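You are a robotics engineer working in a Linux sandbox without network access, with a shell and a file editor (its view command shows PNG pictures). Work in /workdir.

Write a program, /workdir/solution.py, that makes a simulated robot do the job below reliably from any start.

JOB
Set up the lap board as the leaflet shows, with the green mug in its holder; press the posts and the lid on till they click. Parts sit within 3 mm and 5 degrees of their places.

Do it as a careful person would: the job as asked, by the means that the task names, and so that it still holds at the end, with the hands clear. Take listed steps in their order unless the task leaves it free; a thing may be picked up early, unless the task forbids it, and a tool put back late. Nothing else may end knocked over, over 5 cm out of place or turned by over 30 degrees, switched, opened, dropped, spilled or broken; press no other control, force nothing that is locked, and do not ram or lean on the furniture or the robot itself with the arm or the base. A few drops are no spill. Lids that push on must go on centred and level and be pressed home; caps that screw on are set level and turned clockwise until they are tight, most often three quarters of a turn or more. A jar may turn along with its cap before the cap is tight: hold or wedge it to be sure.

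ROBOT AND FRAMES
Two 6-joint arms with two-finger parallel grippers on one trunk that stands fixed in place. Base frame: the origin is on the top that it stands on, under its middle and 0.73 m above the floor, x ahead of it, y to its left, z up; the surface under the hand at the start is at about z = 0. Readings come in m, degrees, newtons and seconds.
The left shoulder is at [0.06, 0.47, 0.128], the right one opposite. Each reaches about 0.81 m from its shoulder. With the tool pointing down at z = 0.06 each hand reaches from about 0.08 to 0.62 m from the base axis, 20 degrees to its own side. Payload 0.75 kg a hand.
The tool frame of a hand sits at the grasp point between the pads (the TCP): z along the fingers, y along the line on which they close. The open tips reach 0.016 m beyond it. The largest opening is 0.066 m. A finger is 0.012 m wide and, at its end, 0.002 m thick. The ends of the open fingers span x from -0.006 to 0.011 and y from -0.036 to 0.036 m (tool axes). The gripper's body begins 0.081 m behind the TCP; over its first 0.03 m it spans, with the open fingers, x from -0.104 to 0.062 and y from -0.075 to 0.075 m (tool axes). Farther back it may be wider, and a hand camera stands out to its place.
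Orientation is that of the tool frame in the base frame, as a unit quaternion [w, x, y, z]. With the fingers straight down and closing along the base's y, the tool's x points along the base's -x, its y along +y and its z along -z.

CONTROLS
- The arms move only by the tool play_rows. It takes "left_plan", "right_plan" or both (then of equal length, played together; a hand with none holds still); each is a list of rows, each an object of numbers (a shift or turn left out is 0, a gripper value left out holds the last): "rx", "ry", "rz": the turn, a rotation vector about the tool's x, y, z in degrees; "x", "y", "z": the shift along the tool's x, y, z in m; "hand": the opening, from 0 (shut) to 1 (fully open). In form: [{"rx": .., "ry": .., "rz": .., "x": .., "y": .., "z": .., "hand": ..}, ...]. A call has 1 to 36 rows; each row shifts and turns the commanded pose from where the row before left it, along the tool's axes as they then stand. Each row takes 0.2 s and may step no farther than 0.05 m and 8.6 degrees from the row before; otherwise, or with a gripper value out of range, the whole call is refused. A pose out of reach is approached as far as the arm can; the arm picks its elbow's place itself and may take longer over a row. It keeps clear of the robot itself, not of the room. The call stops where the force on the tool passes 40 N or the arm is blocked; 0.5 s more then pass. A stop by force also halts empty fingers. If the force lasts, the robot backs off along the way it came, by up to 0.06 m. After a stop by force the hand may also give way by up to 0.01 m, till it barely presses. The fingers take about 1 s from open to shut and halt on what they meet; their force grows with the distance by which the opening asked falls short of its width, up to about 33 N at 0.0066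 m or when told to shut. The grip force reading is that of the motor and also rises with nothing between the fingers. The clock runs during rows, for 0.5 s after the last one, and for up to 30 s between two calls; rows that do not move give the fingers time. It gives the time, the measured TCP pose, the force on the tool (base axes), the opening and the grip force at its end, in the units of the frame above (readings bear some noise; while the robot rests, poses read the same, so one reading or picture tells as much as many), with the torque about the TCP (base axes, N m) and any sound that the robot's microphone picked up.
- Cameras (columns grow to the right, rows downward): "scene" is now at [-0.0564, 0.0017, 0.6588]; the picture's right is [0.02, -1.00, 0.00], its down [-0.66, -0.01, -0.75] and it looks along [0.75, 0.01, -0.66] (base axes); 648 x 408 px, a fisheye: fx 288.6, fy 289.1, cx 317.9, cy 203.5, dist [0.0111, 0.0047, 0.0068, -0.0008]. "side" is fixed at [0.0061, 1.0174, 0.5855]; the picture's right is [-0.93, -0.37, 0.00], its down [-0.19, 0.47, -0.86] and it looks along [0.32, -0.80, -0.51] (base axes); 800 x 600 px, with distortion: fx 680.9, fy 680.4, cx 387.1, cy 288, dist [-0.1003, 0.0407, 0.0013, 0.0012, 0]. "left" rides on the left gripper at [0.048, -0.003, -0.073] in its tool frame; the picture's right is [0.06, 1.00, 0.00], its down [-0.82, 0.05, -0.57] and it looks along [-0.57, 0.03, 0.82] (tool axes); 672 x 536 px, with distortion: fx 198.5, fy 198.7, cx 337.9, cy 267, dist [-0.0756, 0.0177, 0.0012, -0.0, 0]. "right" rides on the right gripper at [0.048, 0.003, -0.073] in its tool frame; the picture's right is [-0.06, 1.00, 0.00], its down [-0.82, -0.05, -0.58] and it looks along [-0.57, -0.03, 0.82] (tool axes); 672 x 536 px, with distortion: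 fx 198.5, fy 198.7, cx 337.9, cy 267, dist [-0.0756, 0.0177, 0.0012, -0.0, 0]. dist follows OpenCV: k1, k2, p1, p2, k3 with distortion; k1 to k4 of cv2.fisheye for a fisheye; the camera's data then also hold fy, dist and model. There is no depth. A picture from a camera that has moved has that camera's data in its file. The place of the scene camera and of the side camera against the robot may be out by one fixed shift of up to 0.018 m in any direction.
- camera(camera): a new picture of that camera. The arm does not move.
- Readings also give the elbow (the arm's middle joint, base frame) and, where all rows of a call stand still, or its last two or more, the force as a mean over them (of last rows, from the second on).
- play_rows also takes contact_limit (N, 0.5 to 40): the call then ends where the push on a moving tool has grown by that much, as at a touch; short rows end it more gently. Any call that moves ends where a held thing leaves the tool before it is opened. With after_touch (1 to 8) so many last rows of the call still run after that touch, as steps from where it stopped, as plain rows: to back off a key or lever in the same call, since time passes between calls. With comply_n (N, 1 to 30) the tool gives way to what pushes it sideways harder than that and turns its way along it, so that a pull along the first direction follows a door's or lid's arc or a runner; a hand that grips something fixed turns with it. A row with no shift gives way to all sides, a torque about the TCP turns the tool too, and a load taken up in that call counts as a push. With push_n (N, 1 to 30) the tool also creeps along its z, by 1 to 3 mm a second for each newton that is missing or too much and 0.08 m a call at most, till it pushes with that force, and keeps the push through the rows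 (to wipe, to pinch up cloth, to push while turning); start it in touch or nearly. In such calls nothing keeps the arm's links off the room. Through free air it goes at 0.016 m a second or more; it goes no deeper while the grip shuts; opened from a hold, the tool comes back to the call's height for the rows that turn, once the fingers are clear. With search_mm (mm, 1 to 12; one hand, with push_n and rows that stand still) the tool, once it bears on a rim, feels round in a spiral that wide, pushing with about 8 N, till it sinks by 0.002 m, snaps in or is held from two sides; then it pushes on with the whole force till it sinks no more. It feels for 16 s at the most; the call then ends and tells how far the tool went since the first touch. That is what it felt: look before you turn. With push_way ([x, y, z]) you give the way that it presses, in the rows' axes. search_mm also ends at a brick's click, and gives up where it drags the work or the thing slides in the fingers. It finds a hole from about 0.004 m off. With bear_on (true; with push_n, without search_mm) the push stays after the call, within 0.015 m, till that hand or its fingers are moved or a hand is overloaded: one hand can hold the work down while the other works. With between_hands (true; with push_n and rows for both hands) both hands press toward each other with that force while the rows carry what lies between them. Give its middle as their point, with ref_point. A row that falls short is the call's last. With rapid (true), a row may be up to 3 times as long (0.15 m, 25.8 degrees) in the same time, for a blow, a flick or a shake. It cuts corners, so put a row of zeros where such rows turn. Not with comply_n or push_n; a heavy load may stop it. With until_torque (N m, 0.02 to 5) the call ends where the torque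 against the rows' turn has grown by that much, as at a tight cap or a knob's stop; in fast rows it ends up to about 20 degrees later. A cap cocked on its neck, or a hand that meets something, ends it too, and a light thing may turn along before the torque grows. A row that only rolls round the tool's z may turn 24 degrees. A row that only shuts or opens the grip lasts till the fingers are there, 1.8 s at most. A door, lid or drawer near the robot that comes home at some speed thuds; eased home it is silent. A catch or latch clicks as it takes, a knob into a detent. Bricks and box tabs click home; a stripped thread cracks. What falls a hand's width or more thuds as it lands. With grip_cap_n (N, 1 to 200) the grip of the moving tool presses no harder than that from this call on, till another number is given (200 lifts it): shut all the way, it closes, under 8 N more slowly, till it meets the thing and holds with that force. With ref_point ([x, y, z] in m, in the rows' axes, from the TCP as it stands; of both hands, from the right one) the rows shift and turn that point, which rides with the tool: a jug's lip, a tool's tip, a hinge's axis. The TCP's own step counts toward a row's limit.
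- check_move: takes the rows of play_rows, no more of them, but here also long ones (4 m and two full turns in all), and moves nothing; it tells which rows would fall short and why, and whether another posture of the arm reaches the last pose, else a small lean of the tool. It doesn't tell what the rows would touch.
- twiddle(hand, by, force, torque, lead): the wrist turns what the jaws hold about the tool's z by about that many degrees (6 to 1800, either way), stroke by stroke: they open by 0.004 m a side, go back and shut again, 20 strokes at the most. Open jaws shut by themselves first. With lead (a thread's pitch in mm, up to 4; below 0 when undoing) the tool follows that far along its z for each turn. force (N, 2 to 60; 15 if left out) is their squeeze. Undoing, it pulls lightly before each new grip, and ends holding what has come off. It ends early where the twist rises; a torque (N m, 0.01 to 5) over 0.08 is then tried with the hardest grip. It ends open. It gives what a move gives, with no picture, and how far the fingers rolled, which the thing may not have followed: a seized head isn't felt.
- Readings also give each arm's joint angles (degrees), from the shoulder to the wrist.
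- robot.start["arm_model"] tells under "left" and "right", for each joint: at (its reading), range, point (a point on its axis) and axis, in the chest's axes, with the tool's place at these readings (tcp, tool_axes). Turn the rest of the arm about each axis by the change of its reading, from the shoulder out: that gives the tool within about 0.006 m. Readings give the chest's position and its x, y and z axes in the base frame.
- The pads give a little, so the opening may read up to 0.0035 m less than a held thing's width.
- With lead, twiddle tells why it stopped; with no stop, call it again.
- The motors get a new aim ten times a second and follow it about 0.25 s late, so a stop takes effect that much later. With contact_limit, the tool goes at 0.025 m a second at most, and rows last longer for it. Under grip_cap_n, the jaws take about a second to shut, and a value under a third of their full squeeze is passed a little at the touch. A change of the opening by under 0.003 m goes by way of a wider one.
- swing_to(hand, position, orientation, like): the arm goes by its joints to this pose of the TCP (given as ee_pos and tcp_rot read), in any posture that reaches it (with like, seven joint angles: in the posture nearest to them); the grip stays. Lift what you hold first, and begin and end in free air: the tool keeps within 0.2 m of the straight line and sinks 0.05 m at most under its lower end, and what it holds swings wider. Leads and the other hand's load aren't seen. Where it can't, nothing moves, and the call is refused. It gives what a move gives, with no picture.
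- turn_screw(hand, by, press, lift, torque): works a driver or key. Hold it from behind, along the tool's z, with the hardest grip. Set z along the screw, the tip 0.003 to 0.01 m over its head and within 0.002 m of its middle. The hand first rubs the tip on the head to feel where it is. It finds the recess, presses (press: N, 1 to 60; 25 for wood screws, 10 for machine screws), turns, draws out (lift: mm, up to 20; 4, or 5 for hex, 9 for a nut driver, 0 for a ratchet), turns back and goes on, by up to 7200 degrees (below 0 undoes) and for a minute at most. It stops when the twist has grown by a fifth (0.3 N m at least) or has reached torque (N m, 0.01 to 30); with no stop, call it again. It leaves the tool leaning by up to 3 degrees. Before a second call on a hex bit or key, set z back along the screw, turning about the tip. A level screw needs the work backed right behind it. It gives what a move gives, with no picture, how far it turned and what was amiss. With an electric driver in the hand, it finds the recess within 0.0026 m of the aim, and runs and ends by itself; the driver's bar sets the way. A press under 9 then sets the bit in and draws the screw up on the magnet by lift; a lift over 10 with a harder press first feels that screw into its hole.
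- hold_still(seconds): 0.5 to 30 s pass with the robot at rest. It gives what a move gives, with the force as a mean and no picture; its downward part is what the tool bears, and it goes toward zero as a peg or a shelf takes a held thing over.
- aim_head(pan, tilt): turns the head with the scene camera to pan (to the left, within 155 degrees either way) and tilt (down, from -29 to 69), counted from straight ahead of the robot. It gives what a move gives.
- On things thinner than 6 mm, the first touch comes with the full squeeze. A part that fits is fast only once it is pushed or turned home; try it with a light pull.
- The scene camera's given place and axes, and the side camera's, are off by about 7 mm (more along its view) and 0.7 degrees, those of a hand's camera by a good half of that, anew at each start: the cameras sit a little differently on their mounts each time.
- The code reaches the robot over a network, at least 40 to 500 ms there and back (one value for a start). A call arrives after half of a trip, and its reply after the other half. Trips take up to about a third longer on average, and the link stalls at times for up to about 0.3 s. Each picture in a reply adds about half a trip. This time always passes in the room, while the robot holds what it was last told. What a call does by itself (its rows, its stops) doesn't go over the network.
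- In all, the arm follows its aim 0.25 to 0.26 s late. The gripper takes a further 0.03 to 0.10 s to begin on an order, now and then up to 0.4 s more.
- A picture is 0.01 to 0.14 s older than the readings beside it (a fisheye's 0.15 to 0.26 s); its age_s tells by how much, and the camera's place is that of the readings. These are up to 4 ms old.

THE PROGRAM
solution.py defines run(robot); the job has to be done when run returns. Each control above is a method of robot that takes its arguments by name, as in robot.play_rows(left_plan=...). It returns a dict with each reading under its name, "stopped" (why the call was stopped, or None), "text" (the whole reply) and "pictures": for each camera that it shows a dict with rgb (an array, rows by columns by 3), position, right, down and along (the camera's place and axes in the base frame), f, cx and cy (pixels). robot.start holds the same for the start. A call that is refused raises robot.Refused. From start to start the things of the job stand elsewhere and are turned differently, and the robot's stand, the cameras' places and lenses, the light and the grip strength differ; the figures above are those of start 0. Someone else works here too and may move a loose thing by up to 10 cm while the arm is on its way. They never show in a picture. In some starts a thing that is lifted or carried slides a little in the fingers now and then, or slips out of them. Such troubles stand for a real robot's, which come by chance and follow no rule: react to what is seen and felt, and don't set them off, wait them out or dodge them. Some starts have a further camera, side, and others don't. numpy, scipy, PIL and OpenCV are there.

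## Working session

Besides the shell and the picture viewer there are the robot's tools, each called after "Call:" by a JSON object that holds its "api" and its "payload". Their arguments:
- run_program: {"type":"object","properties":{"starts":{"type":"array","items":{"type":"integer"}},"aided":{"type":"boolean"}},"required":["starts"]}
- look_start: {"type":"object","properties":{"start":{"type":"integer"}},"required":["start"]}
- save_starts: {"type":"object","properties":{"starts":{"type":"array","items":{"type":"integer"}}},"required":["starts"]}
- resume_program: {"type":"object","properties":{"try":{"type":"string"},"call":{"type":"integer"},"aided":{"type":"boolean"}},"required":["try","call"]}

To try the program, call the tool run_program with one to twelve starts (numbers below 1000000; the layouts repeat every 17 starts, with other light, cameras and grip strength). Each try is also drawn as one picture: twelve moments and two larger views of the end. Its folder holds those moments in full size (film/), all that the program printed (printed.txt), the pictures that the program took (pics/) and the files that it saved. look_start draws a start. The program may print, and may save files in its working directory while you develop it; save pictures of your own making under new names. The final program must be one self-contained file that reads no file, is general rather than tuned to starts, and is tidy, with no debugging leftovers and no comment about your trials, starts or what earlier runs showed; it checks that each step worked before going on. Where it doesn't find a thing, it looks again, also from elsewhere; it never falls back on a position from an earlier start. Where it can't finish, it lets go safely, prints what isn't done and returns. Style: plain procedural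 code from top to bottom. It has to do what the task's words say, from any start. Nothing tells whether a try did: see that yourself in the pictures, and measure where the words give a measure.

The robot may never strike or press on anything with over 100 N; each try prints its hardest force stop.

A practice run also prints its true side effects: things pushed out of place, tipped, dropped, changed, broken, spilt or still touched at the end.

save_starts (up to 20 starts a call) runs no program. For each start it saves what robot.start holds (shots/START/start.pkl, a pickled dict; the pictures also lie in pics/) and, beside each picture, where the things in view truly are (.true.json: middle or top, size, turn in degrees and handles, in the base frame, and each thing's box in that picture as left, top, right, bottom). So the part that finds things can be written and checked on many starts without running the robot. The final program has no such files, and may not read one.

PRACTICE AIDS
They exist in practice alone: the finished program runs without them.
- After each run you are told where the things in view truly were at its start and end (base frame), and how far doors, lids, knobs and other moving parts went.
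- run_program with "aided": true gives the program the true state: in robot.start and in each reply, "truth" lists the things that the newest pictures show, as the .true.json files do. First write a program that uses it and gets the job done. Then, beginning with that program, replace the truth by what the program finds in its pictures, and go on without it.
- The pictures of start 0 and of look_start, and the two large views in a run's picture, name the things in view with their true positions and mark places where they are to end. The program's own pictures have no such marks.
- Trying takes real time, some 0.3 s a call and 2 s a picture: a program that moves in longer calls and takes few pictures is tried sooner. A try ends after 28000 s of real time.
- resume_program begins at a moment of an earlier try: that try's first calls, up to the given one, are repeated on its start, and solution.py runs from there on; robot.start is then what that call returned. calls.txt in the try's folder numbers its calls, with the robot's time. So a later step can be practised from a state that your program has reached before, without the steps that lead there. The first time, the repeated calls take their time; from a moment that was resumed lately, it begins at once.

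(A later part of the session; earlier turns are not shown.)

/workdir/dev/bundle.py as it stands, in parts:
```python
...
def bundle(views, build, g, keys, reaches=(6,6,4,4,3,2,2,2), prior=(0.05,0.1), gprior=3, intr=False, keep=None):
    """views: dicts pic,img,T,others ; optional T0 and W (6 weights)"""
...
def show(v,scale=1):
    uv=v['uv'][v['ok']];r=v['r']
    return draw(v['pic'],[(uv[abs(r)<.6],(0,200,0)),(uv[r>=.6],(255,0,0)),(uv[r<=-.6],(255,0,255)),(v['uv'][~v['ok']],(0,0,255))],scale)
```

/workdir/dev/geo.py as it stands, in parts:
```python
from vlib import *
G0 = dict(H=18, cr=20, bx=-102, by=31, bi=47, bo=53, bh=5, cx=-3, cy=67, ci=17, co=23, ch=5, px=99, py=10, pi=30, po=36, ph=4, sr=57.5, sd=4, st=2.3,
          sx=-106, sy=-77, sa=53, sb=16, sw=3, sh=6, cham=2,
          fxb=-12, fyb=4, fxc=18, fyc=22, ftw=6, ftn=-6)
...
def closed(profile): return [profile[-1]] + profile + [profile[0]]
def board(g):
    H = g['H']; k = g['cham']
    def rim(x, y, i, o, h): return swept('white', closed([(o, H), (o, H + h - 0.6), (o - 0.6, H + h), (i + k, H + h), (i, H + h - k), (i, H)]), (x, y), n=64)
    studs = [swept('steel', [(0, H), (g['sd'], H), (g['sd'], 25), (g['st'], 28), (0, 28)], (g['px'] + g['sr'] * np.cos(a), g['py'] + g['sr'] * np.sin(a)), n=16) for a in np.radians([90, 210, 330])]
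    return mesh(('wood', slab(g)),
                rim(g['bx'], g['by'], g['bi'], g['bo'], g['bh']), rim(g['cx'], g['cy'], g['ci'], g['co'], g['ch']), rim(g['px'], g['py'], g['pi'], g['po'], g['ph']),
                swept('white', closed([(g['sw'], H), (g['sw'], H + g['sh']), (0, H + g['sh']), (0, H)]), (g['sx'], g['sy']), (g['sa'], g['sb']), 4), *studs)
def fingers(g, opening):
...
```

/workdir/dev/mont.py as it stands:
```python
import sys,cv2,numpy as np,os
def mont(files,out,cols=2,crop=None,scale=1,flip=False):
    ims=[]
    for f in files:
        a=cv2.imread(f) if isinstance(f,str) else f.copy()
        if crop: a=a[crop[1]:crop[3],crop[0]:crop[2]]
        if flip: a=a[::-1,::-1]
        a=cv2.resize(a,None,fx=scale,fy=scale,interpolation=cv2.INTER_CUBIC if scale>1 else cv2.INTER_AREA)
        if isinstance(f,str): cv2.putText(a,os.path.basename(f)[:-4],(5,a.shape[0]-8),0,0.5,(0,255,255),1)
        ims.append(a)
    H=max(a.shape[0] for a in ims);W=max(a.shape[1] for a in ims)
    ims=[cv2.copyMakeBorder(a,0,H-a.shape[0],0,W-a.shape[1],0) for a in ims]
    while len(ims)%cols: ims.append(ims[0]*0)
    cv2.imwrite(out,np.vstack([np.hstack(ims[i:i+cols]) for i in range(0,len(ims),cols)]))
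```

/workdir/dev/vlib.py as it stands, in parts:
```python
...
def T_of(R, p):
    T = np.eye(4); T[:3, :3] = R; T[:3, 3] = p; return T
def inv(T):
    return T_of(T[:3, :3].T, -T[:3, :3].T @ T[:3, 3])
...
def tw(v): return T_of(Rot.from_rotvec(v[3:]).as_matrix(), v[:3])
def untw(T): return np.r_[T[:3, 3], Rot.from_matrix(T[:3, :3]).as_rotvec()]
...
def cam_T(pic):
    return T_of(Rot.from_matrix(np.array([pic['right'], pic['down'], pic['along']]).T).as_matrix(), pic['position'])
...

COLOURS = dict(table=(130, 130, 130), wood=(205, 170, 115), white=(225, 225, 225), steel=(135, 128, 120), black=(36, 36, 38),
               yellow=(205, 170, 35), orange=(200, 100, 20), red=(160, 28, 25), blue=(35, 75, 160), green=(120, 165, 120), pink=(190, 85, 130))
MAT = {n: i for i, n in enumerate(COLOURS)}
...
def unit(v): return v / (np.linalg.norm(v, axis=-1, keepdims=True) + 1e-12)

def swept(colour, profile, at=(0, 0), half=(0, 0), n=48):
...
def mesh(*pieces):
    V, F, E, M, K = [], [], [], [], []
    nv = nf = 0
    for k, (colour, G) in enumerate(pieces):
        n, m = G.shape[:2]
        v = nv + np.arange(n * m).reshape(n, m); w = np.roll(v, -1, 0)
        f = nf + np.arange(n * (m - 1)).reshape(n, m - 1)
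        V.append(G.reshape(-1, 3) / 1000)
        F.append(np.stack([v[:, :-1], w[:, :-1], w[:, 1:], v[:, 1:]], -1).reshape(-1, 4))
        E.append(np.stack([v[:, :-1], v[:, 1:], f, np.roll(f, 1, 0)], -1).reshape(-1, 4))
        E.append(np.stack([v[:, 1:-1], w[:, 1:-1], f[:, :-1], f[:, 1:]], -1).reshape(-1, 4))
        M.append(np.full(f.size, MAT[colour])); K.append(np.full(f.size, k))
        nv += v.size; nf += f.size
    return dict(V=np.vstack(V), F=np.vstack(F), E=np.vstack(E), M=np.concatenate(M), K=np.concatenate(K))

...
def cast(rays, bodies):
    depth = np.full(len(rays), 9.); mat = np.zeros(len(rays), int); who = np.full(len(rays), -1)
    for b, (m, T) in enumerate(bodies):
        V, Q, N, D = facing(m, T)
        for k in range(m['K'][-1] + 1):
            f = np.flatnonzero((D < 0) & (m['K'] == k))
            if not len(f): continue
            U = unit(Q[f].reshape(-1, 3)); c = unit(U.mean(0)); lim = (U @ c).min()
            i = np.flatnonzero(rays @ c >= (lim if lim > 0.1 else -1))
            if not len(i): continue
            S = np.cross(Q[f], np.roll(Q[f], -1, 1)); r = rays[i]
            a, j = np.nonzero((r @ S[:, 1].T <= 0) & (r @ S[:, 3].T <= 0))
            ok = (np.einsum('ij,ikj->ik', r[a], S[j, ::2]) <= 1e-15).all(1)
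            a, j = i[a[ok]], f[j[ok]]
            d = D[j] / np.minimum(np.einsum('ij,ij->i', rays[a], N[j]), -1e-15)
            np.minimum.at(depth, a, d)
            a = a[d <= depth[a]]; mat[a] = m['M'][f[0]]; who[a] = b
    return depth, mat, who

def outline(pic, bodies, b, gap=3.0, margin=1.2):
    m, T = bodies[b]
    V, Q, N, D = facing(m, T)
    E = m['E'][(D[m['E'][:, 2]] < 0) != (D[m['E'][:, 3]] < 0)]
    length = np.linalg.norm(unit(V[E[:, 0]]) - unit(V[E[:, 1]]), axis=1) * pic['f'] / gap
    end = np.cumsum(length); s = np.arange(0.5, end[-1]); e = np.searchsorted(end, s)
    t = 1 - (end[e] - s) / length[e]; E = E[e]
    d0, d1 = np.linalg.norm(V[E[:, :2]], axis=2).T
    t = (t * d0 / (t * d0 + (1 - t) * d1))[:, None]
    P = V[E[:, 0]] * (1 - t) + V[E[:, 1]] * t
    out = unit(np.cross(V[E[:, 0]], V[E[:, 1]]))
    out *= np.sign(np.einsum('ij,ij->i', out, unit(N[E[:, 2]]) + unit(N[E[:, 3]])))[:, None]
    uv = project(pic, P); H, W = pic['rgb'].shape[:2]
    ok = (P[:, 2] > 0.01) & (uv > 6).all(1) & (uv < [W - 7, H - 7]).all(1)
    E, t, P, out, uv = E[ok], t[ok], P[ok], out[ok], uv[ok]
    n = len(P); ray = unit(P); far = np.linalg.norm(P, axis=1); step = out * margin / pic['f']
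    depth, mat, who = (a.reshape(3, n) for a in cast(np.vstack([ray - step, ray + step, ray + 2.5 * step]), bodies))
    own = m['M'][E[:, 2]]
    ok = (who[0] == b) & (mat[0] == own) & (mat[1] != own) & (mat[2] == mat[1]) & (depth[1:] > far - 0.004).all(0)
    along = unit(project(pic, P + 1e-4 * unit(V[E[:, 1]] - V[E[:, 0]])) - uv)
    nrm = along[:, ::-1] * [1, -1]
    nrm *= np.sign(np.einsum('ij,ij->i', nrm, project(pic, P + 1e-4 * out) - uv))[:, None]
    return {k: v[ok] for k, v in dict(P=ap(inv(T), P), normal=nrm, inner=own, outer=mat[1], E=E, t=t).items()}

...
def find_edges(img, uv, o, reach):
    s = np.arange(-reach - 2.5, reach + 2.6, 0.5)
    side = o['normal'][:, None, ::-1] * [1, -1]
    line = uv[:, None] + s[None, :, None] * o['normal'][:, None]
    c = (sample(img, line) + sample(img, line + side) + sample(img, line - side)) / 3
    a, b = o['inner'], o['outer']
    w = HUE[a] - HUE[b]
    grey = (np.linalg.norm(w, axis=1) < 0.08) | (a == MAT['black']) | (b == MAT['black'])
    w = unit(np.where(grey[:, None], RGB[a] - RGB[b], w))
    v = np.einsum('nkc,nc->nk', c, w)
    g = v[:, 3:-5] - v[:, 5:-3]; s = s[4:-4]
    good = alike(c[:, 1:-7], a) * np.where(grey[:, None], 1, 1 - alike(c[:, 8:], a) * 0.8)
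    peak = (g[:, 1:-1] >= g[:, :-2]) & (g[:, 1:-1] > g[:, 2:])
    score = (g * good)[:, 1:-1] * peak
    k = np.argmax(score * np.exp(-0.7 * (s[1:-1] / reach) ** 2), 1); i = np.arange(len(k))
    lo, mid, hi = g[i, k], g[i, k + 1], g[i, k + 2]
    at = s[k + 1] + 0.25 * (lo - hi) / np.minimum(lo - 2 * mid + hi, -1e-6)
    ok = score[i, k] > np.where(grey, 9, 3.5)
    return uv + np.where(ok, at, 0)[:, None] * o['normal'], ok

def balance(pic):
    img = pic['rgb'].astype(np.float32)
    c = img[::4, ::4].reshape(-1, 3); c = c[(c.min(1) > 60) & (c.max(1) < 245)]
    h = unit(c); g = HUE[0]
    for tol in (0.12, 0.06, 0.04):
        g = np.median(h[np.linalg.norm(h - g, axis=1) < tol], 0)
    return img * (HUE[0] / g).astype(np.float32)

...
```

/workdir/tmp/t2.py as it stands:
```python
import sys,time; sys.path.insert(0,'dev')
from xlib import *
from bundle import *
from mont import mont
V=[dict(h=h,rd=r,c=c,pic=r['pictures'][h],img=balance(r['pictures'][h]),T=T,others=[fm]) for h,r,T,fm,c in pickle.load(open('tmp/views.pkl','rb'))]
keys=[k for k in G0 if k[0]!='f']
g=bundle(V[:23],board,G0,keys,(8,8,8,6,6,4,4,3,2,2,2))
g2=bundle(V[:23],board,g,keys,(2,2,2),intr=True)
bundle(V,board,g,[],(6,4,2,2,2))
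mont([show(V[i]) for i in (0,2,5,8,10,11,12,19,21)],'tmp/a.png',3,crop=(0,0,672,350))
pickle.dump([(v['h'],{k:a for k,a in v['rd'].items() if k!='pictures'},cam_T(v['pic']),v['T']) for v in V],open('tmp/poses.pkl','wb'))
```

View /workdir/tmp/a.png

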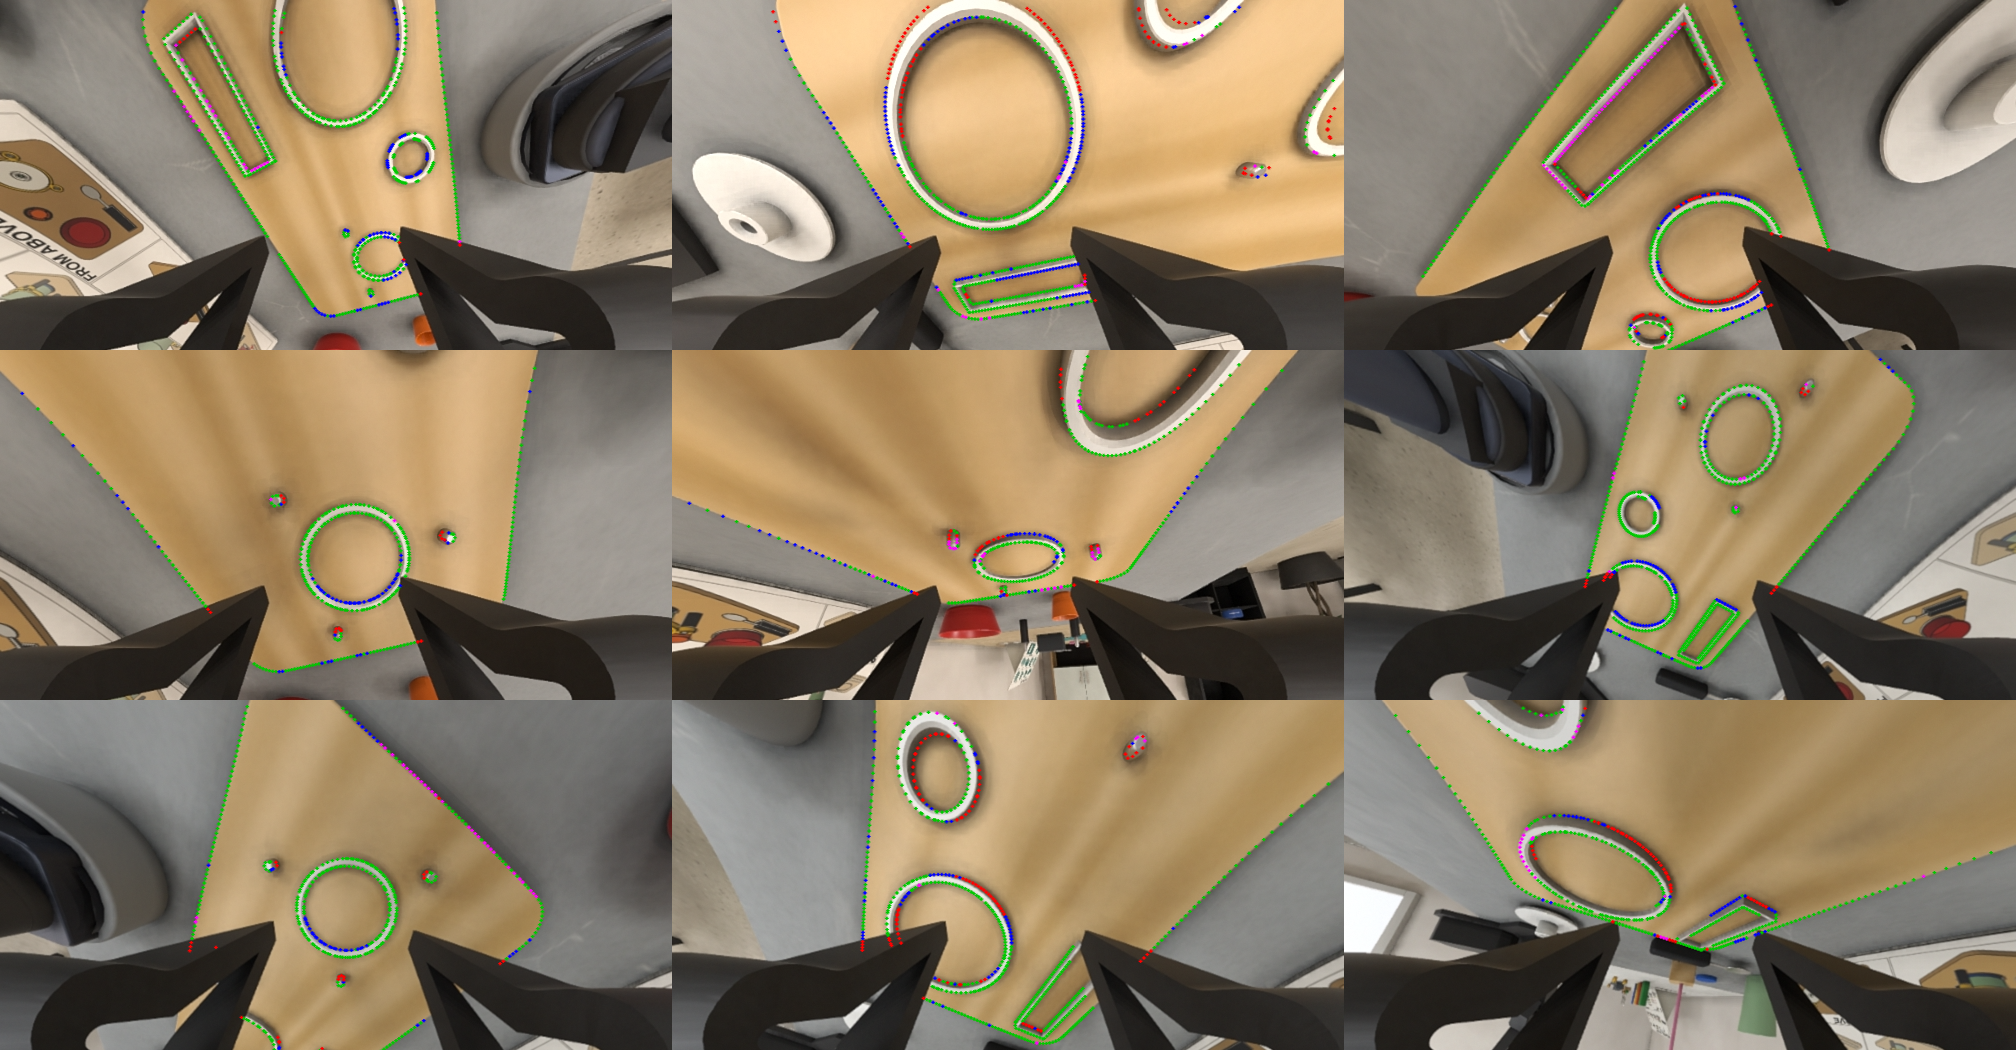

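```bash
cd /workdir; python3 - <<'EOF'
import re
s=open('dev/vlib.py').read()
s=s.replace("M.append(np.full(f.size, MAT[colour]))","M.append(np.resize([MAT[c] for c in colour.split()], f.size))")
s=s.replace("a = a[d <= depth[a]]; mat[a] = m['M'][f[0]]; who[a] = b","near = d <= depth[a]; mat[a[near]] = m['M'][j[near]]; who[a[near]] = b")
s=s.replace("steel=(135, 128, 120),","steel=(135, 128, 120), shade=(100, 100, 100),")
s=s.replace("""    E = m['E'][(D[m['E'][:, 2]] < 0) != (D[m['E'][:, 3]] < 0)]
""","""    shown = ((D < 0) & (m['M'] != MAT['shade']))[m['E'][:, 2:]]
    E = np.vstack([m['E'][shown[:, 0] & ~shown[:, 1]], m['E'][shown[:, 1] & ~shown[:, 0]][:, [0, 1, 3, 2]]])
""")
s=s.replace("out *= np.sign(np.einsum('ij,ij->i', out, unit(N[E[:, 2]]) + unit(N[E[:, 3]])))[:, None]","out *= -np.sign(np.einsum('ij,ij->i', out, Q[E[:, 2]].mean(1)))[:, None]")
a=s.index("    lo, mid, hi = g[i, k]"); b=s.index("def balance")
s=s[:a]+"""    ok = score[i, k] > np.where(grey, 9, 3.5)
    near = c[i[:, None], k[:, None] + np.arange(1, 10)]
    step = near[:, 1] - near[:, 7]
    g = np.einsum('nkc,nc->nk', near[:, :-2] - near[:, 2:], step)
    g = np.maximum(g - 0.4 * g.max(1, keepdims=True), 0)
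    at = s[k + 1] + g @ np.arange(-1.5, 1.6, 0.5) / (g.sum(1) + 1e-9)
    return uv + np.where(ok, at, 0)[:, None] * o['normal'], ok

"""+s[b:]
s=s.replace("| (b == MAT['black'])\n","| (b == MAT['black']) | (a == MAT['white'])\n")
open('dev/vlib.py','w').write(s)
s=open('dev/geo.py').read()
s=s.replace("swept('white', closed([(o, H), (o, H + h - 0.6)","swept('shade shade white white white shade shade', closed([(o, H), (o, H + h - 0.6)")
s=s.replace("swept('white', closed([(g['sw'], H)","swept('shade shade white shade shade', closed([(g['sw'], H)")
s=s.replace("H=18, cr=20, bx=-102, by=31, bi=47, bo=53, bh=5, cx=-3, cy=67, ci=17, co=23, ch=5, px=99, py=10, pi=30, po=36","H=18, cr=25, bx=-100, by=35, bi=46.5, bo=51, bh=8, cx=-2, cy=70, ci=17, co=22, ch=8, px=98, py=12, pi=30, po=35").replace("sx=-106, sy=-77, sa=53, sb=16, sw=3, sh=6","sx=-105, sy=-72, sa=52, sb=14.5, sw=3, sh=8")
open('dev/geo.py','w').write(s)
EOF
python3 tmp/t1.py | head -23; python3 tmp/t2.py
```

```text
left [ 0.04833 -0.00318 -0.07329 -0.49046 -0.46022  1.45947] [0.00037 0.00035 0.00032 0.00143 0.00175 0.00113]
right [ 0.04795  0.00329 -0.07265 -0.47015 -0.49884  1.57376] [0.00061 0.00068 0.00044 0.00213 0.00212 0.00154]
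right 494 483 0.22 0.06
right 647 620 0.24 0.08
right 543 529 0.19 0.07
right 537 523 0.22 0.07
right 599 575 0.21 0.07
right 641 631 0.21 0.08
right 610 601 0.3 0.07
right 569 548 0.27 0.07
right 345 317 0.19 0.05
right 288 256 0.19 0.05
right 333 311 0.29 0.06
left 486 463 0.2 0.07
left 524 490 0.23 0.07
left 467 436 0.23 0.07
left 450 420 0.32 0.06
left 479 446 0.19 0.06
left 513 478 0.24 0.07
left 399 368 0.27 0.06
left 542 528 0.27 0.07
left 484 457 0.19 0.07
left 475 451 0.18 0.06
n 10650 found 0.96 med 0.111 []
H=17.65(0.23), cr=25.16(0.19), bx=-100.12(0.06), by=35.06(0.07), bi=46.57(0.03), bo=51.09(0.03), bh=8.15(0.08), cx=-2.05(0.07), cy=70.11(0.08), ci=17.37(0.03), co=21.84(0.03), ch=9.25(0.10), px=98.08(0.05), py=12.14(0.07), pi=30.32(0.04), po=34.66(0.03), ph=5.12(0.09), sr=57.03(0.08), sd=1.99(0.12), st=2.56(0.07), sx=-105.17(0.07), sy=-72.20(0.08), sa=52.57(0.06), sb=15.17(0.03), sw=2.20(0.04), sh=7.68(0.11), cham=1.75(0.04)
n 10653 found 0.96 med 0.107 [-0.27 -0.46 -0.34 -0.09  0.02]
H=17.63(0.23), cr=25.11(0.19), bx=-100.06(0.06), by=35.07(0.07), bi=46.57(0.04), bo=51.10(0.03), bh=8.13(0.08), cx=-1.97(0.07), cy=70.06(0.08), ci=17.37(0.03), co=21.84(0.03), ch=9.31(0.10), px=98.10(0.06), py=12.16(0.07), pi=30.30(0.04), po=34.64(0.03), ph=5.13(0.09), sr=57.03(0.08), sd=1.93(0.12), st=2.56(0.07), sx=-105.15(0.07), sy=-72.18(0.08), sa=52.56(0.06), sb=15.17(0.03), sw=2.21(0.04), sh=7.71(0.11), cham=1.75(0.04)
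n 20927 found 0.94 med 0.136 []
```

View /workdir/tmp/a.png

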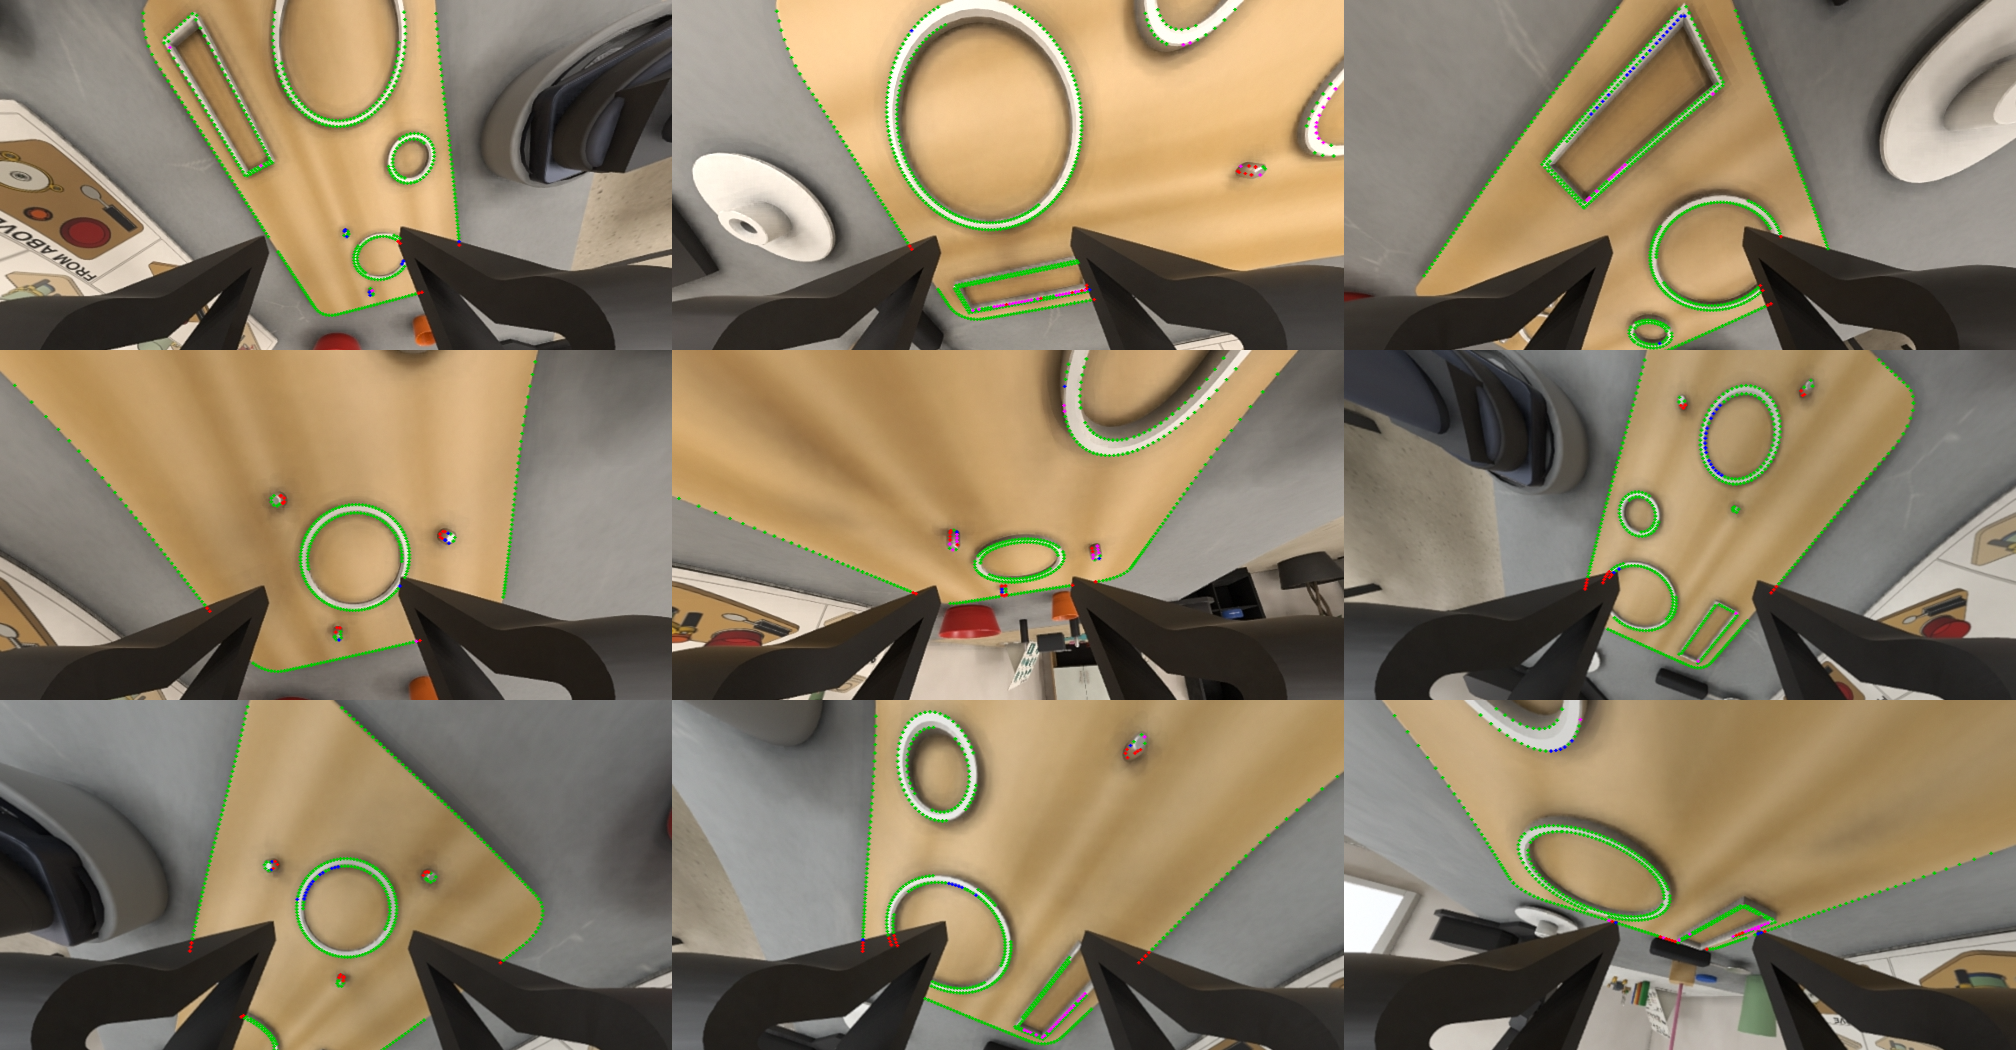

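```bash
cd /workdir; cat > tmp/t3.py <<'EOF'
import sys,time; sys.path.insert(0,'dev')
from xlib import *
from bundle import *
from mont import mont
M={}
S=[pickle.load(open(f'shots/{i}/start.pkl','rb')) for i in range(17)]
for h in ('left','right'):
    A=[untw(inv(T_of(Rot.from_matrix(np.array(s['arm_model'][h]['tool_axes']).T).as_matrix(),np.array(s['arm_model'][h]['tcp'])+[0,0,.128]))@cam_T(s['pictures'][h])) for s in S]
    print(h,np.mean(A,0).round(5),np.std(A,0).round(5)); M[h]=tw(np.mean(A,0))
V=[]
for s in S:
    for h in M: V.append(dict(h=h,pic=s['pictures'][h],img=balance(s['pictures'][h]),T=inv(M[h]),T0=inv(M[h]),others=[],build=lambda g,o=s[h+'_opening']:fingers(g,o)))
L=pickle.load(open('runs/005_start4/log.pkl','rb'))
for tag,r,c in L:
    if tag=='fingers':
        h=list(r['pictures'])[0];V.append(dict(h=h,pic=r['pictures'][h],img=balance(r['pictures'][h]),T=inv(M[h]),T0=inv(M[h]),others=[],build=lambda g,o=r[h+'_opening']:fingers(g,o)))
import geo
def fingers(g, opening):
    out = []
    for s in (1, -1):
            secs=[(-45, g['fxb'], g['fxc'], g['fyb'], g['fyc']), (16, g['ftn'], g['ftw'], g['y0'], g['y1'])]
            G = np.array([[(x0, y0, z), (x1, y0, z), (x1, y1, z), (x0, y1, z)] for z, x0, x1, y0, y1 in secs], float).transpose(1, 0, 2)
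            G = np.concatenate([G[:, :1] * 0 + G[:, 0].mean(0), G, G[:, :1] * 0 + G[:, -1].mean(0)], 1)
            out.append(('black', ((G + [0, opening * 500, 0]) * [1, s, 1])[::s]))
    return mesh(*out)
g=bundle(V,lambda g:fingers(g,.066),dict(G0,y0=0,y1=1.5),['fxb','fxc','fyb','fyc','ftn','ftw','y0','y1'],(14,10,8,6,4,3,2,2,2),prior=(0.005,0.008),gprior=10,keep=lambda o:o['P'][:,2]>-0.012)
D=np.array([untw(inv(v['T'])@v['T0']) for v in V])*[1000,1000,1000,57.3,57.3,57.3]
np.set_printoptions(suppress=True,linewidth=200)
print(D.round(1)[[8,9]+list(range(34,42))]);print(D[:34].mean(0),D[:34].std(0))
mont([show(V[i],2) for i in (0,1,5,8,34,35,36,37,38)],'tmp/a.png',3,crop=(350,400,1000,700))
EOF
python3 tmp/t3.py
```

```text
left [ 0.04771 -0.00296 -0.07321 -0.4903  -0.46151  1.45978] [0.00044 0.00047 0.00011 0.00082 0.0008  0.00071]
right [ 0.04767  0.00275 -0.07272 -0.46914 -0.49784  1.57467] [0.00047 0.00053 0.0001  0.00083 0.00081 0.00078]
n 3349 found 0.98 med 0.076 []
fxb=-20.52(1.04), fxc=21.22(0.91), fyb=4.53(0.34), fyc=28.17(1.56), ftn=-0.65(0.80), ftw=9.09(0.79), y0=-0.49(0.16), y1=1.22(0.27)
[[-2.3 -1.9  3.6  0.2  0.  -0.4]
 [ 0.7  2.8  2.3 -0.2  0.1  0.3]
 [ 0.7  2.8  2.4 -0.3  0.1  0.3]
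 [ 0.3  2.7  3.5 -0.2  0.1  0.3]
 [-1.9  2.3  8.7 -0.1  0.1  0.2]
 [ 0.6  2.6  3.6 -0.   0.1  0. ]
 [-2.4 -2.   3.8  0.1  0.1 -0.4]
 [-2.8 -1.9  5.   0.2  0.1 -0.4]
 [-3.9 -1.7  7.6  0.2  0.  -0.2]
 [-1.5 -2.   2.5  0.   0.1 -0. ]]
[ 0.29589439 -0.1277997   1.16898583  0.00414385 -0.02168584 -0.0128479 ] [3.09755069 2.274436   3.7381944  0.12862196 0.11721019 0.22061392]
```

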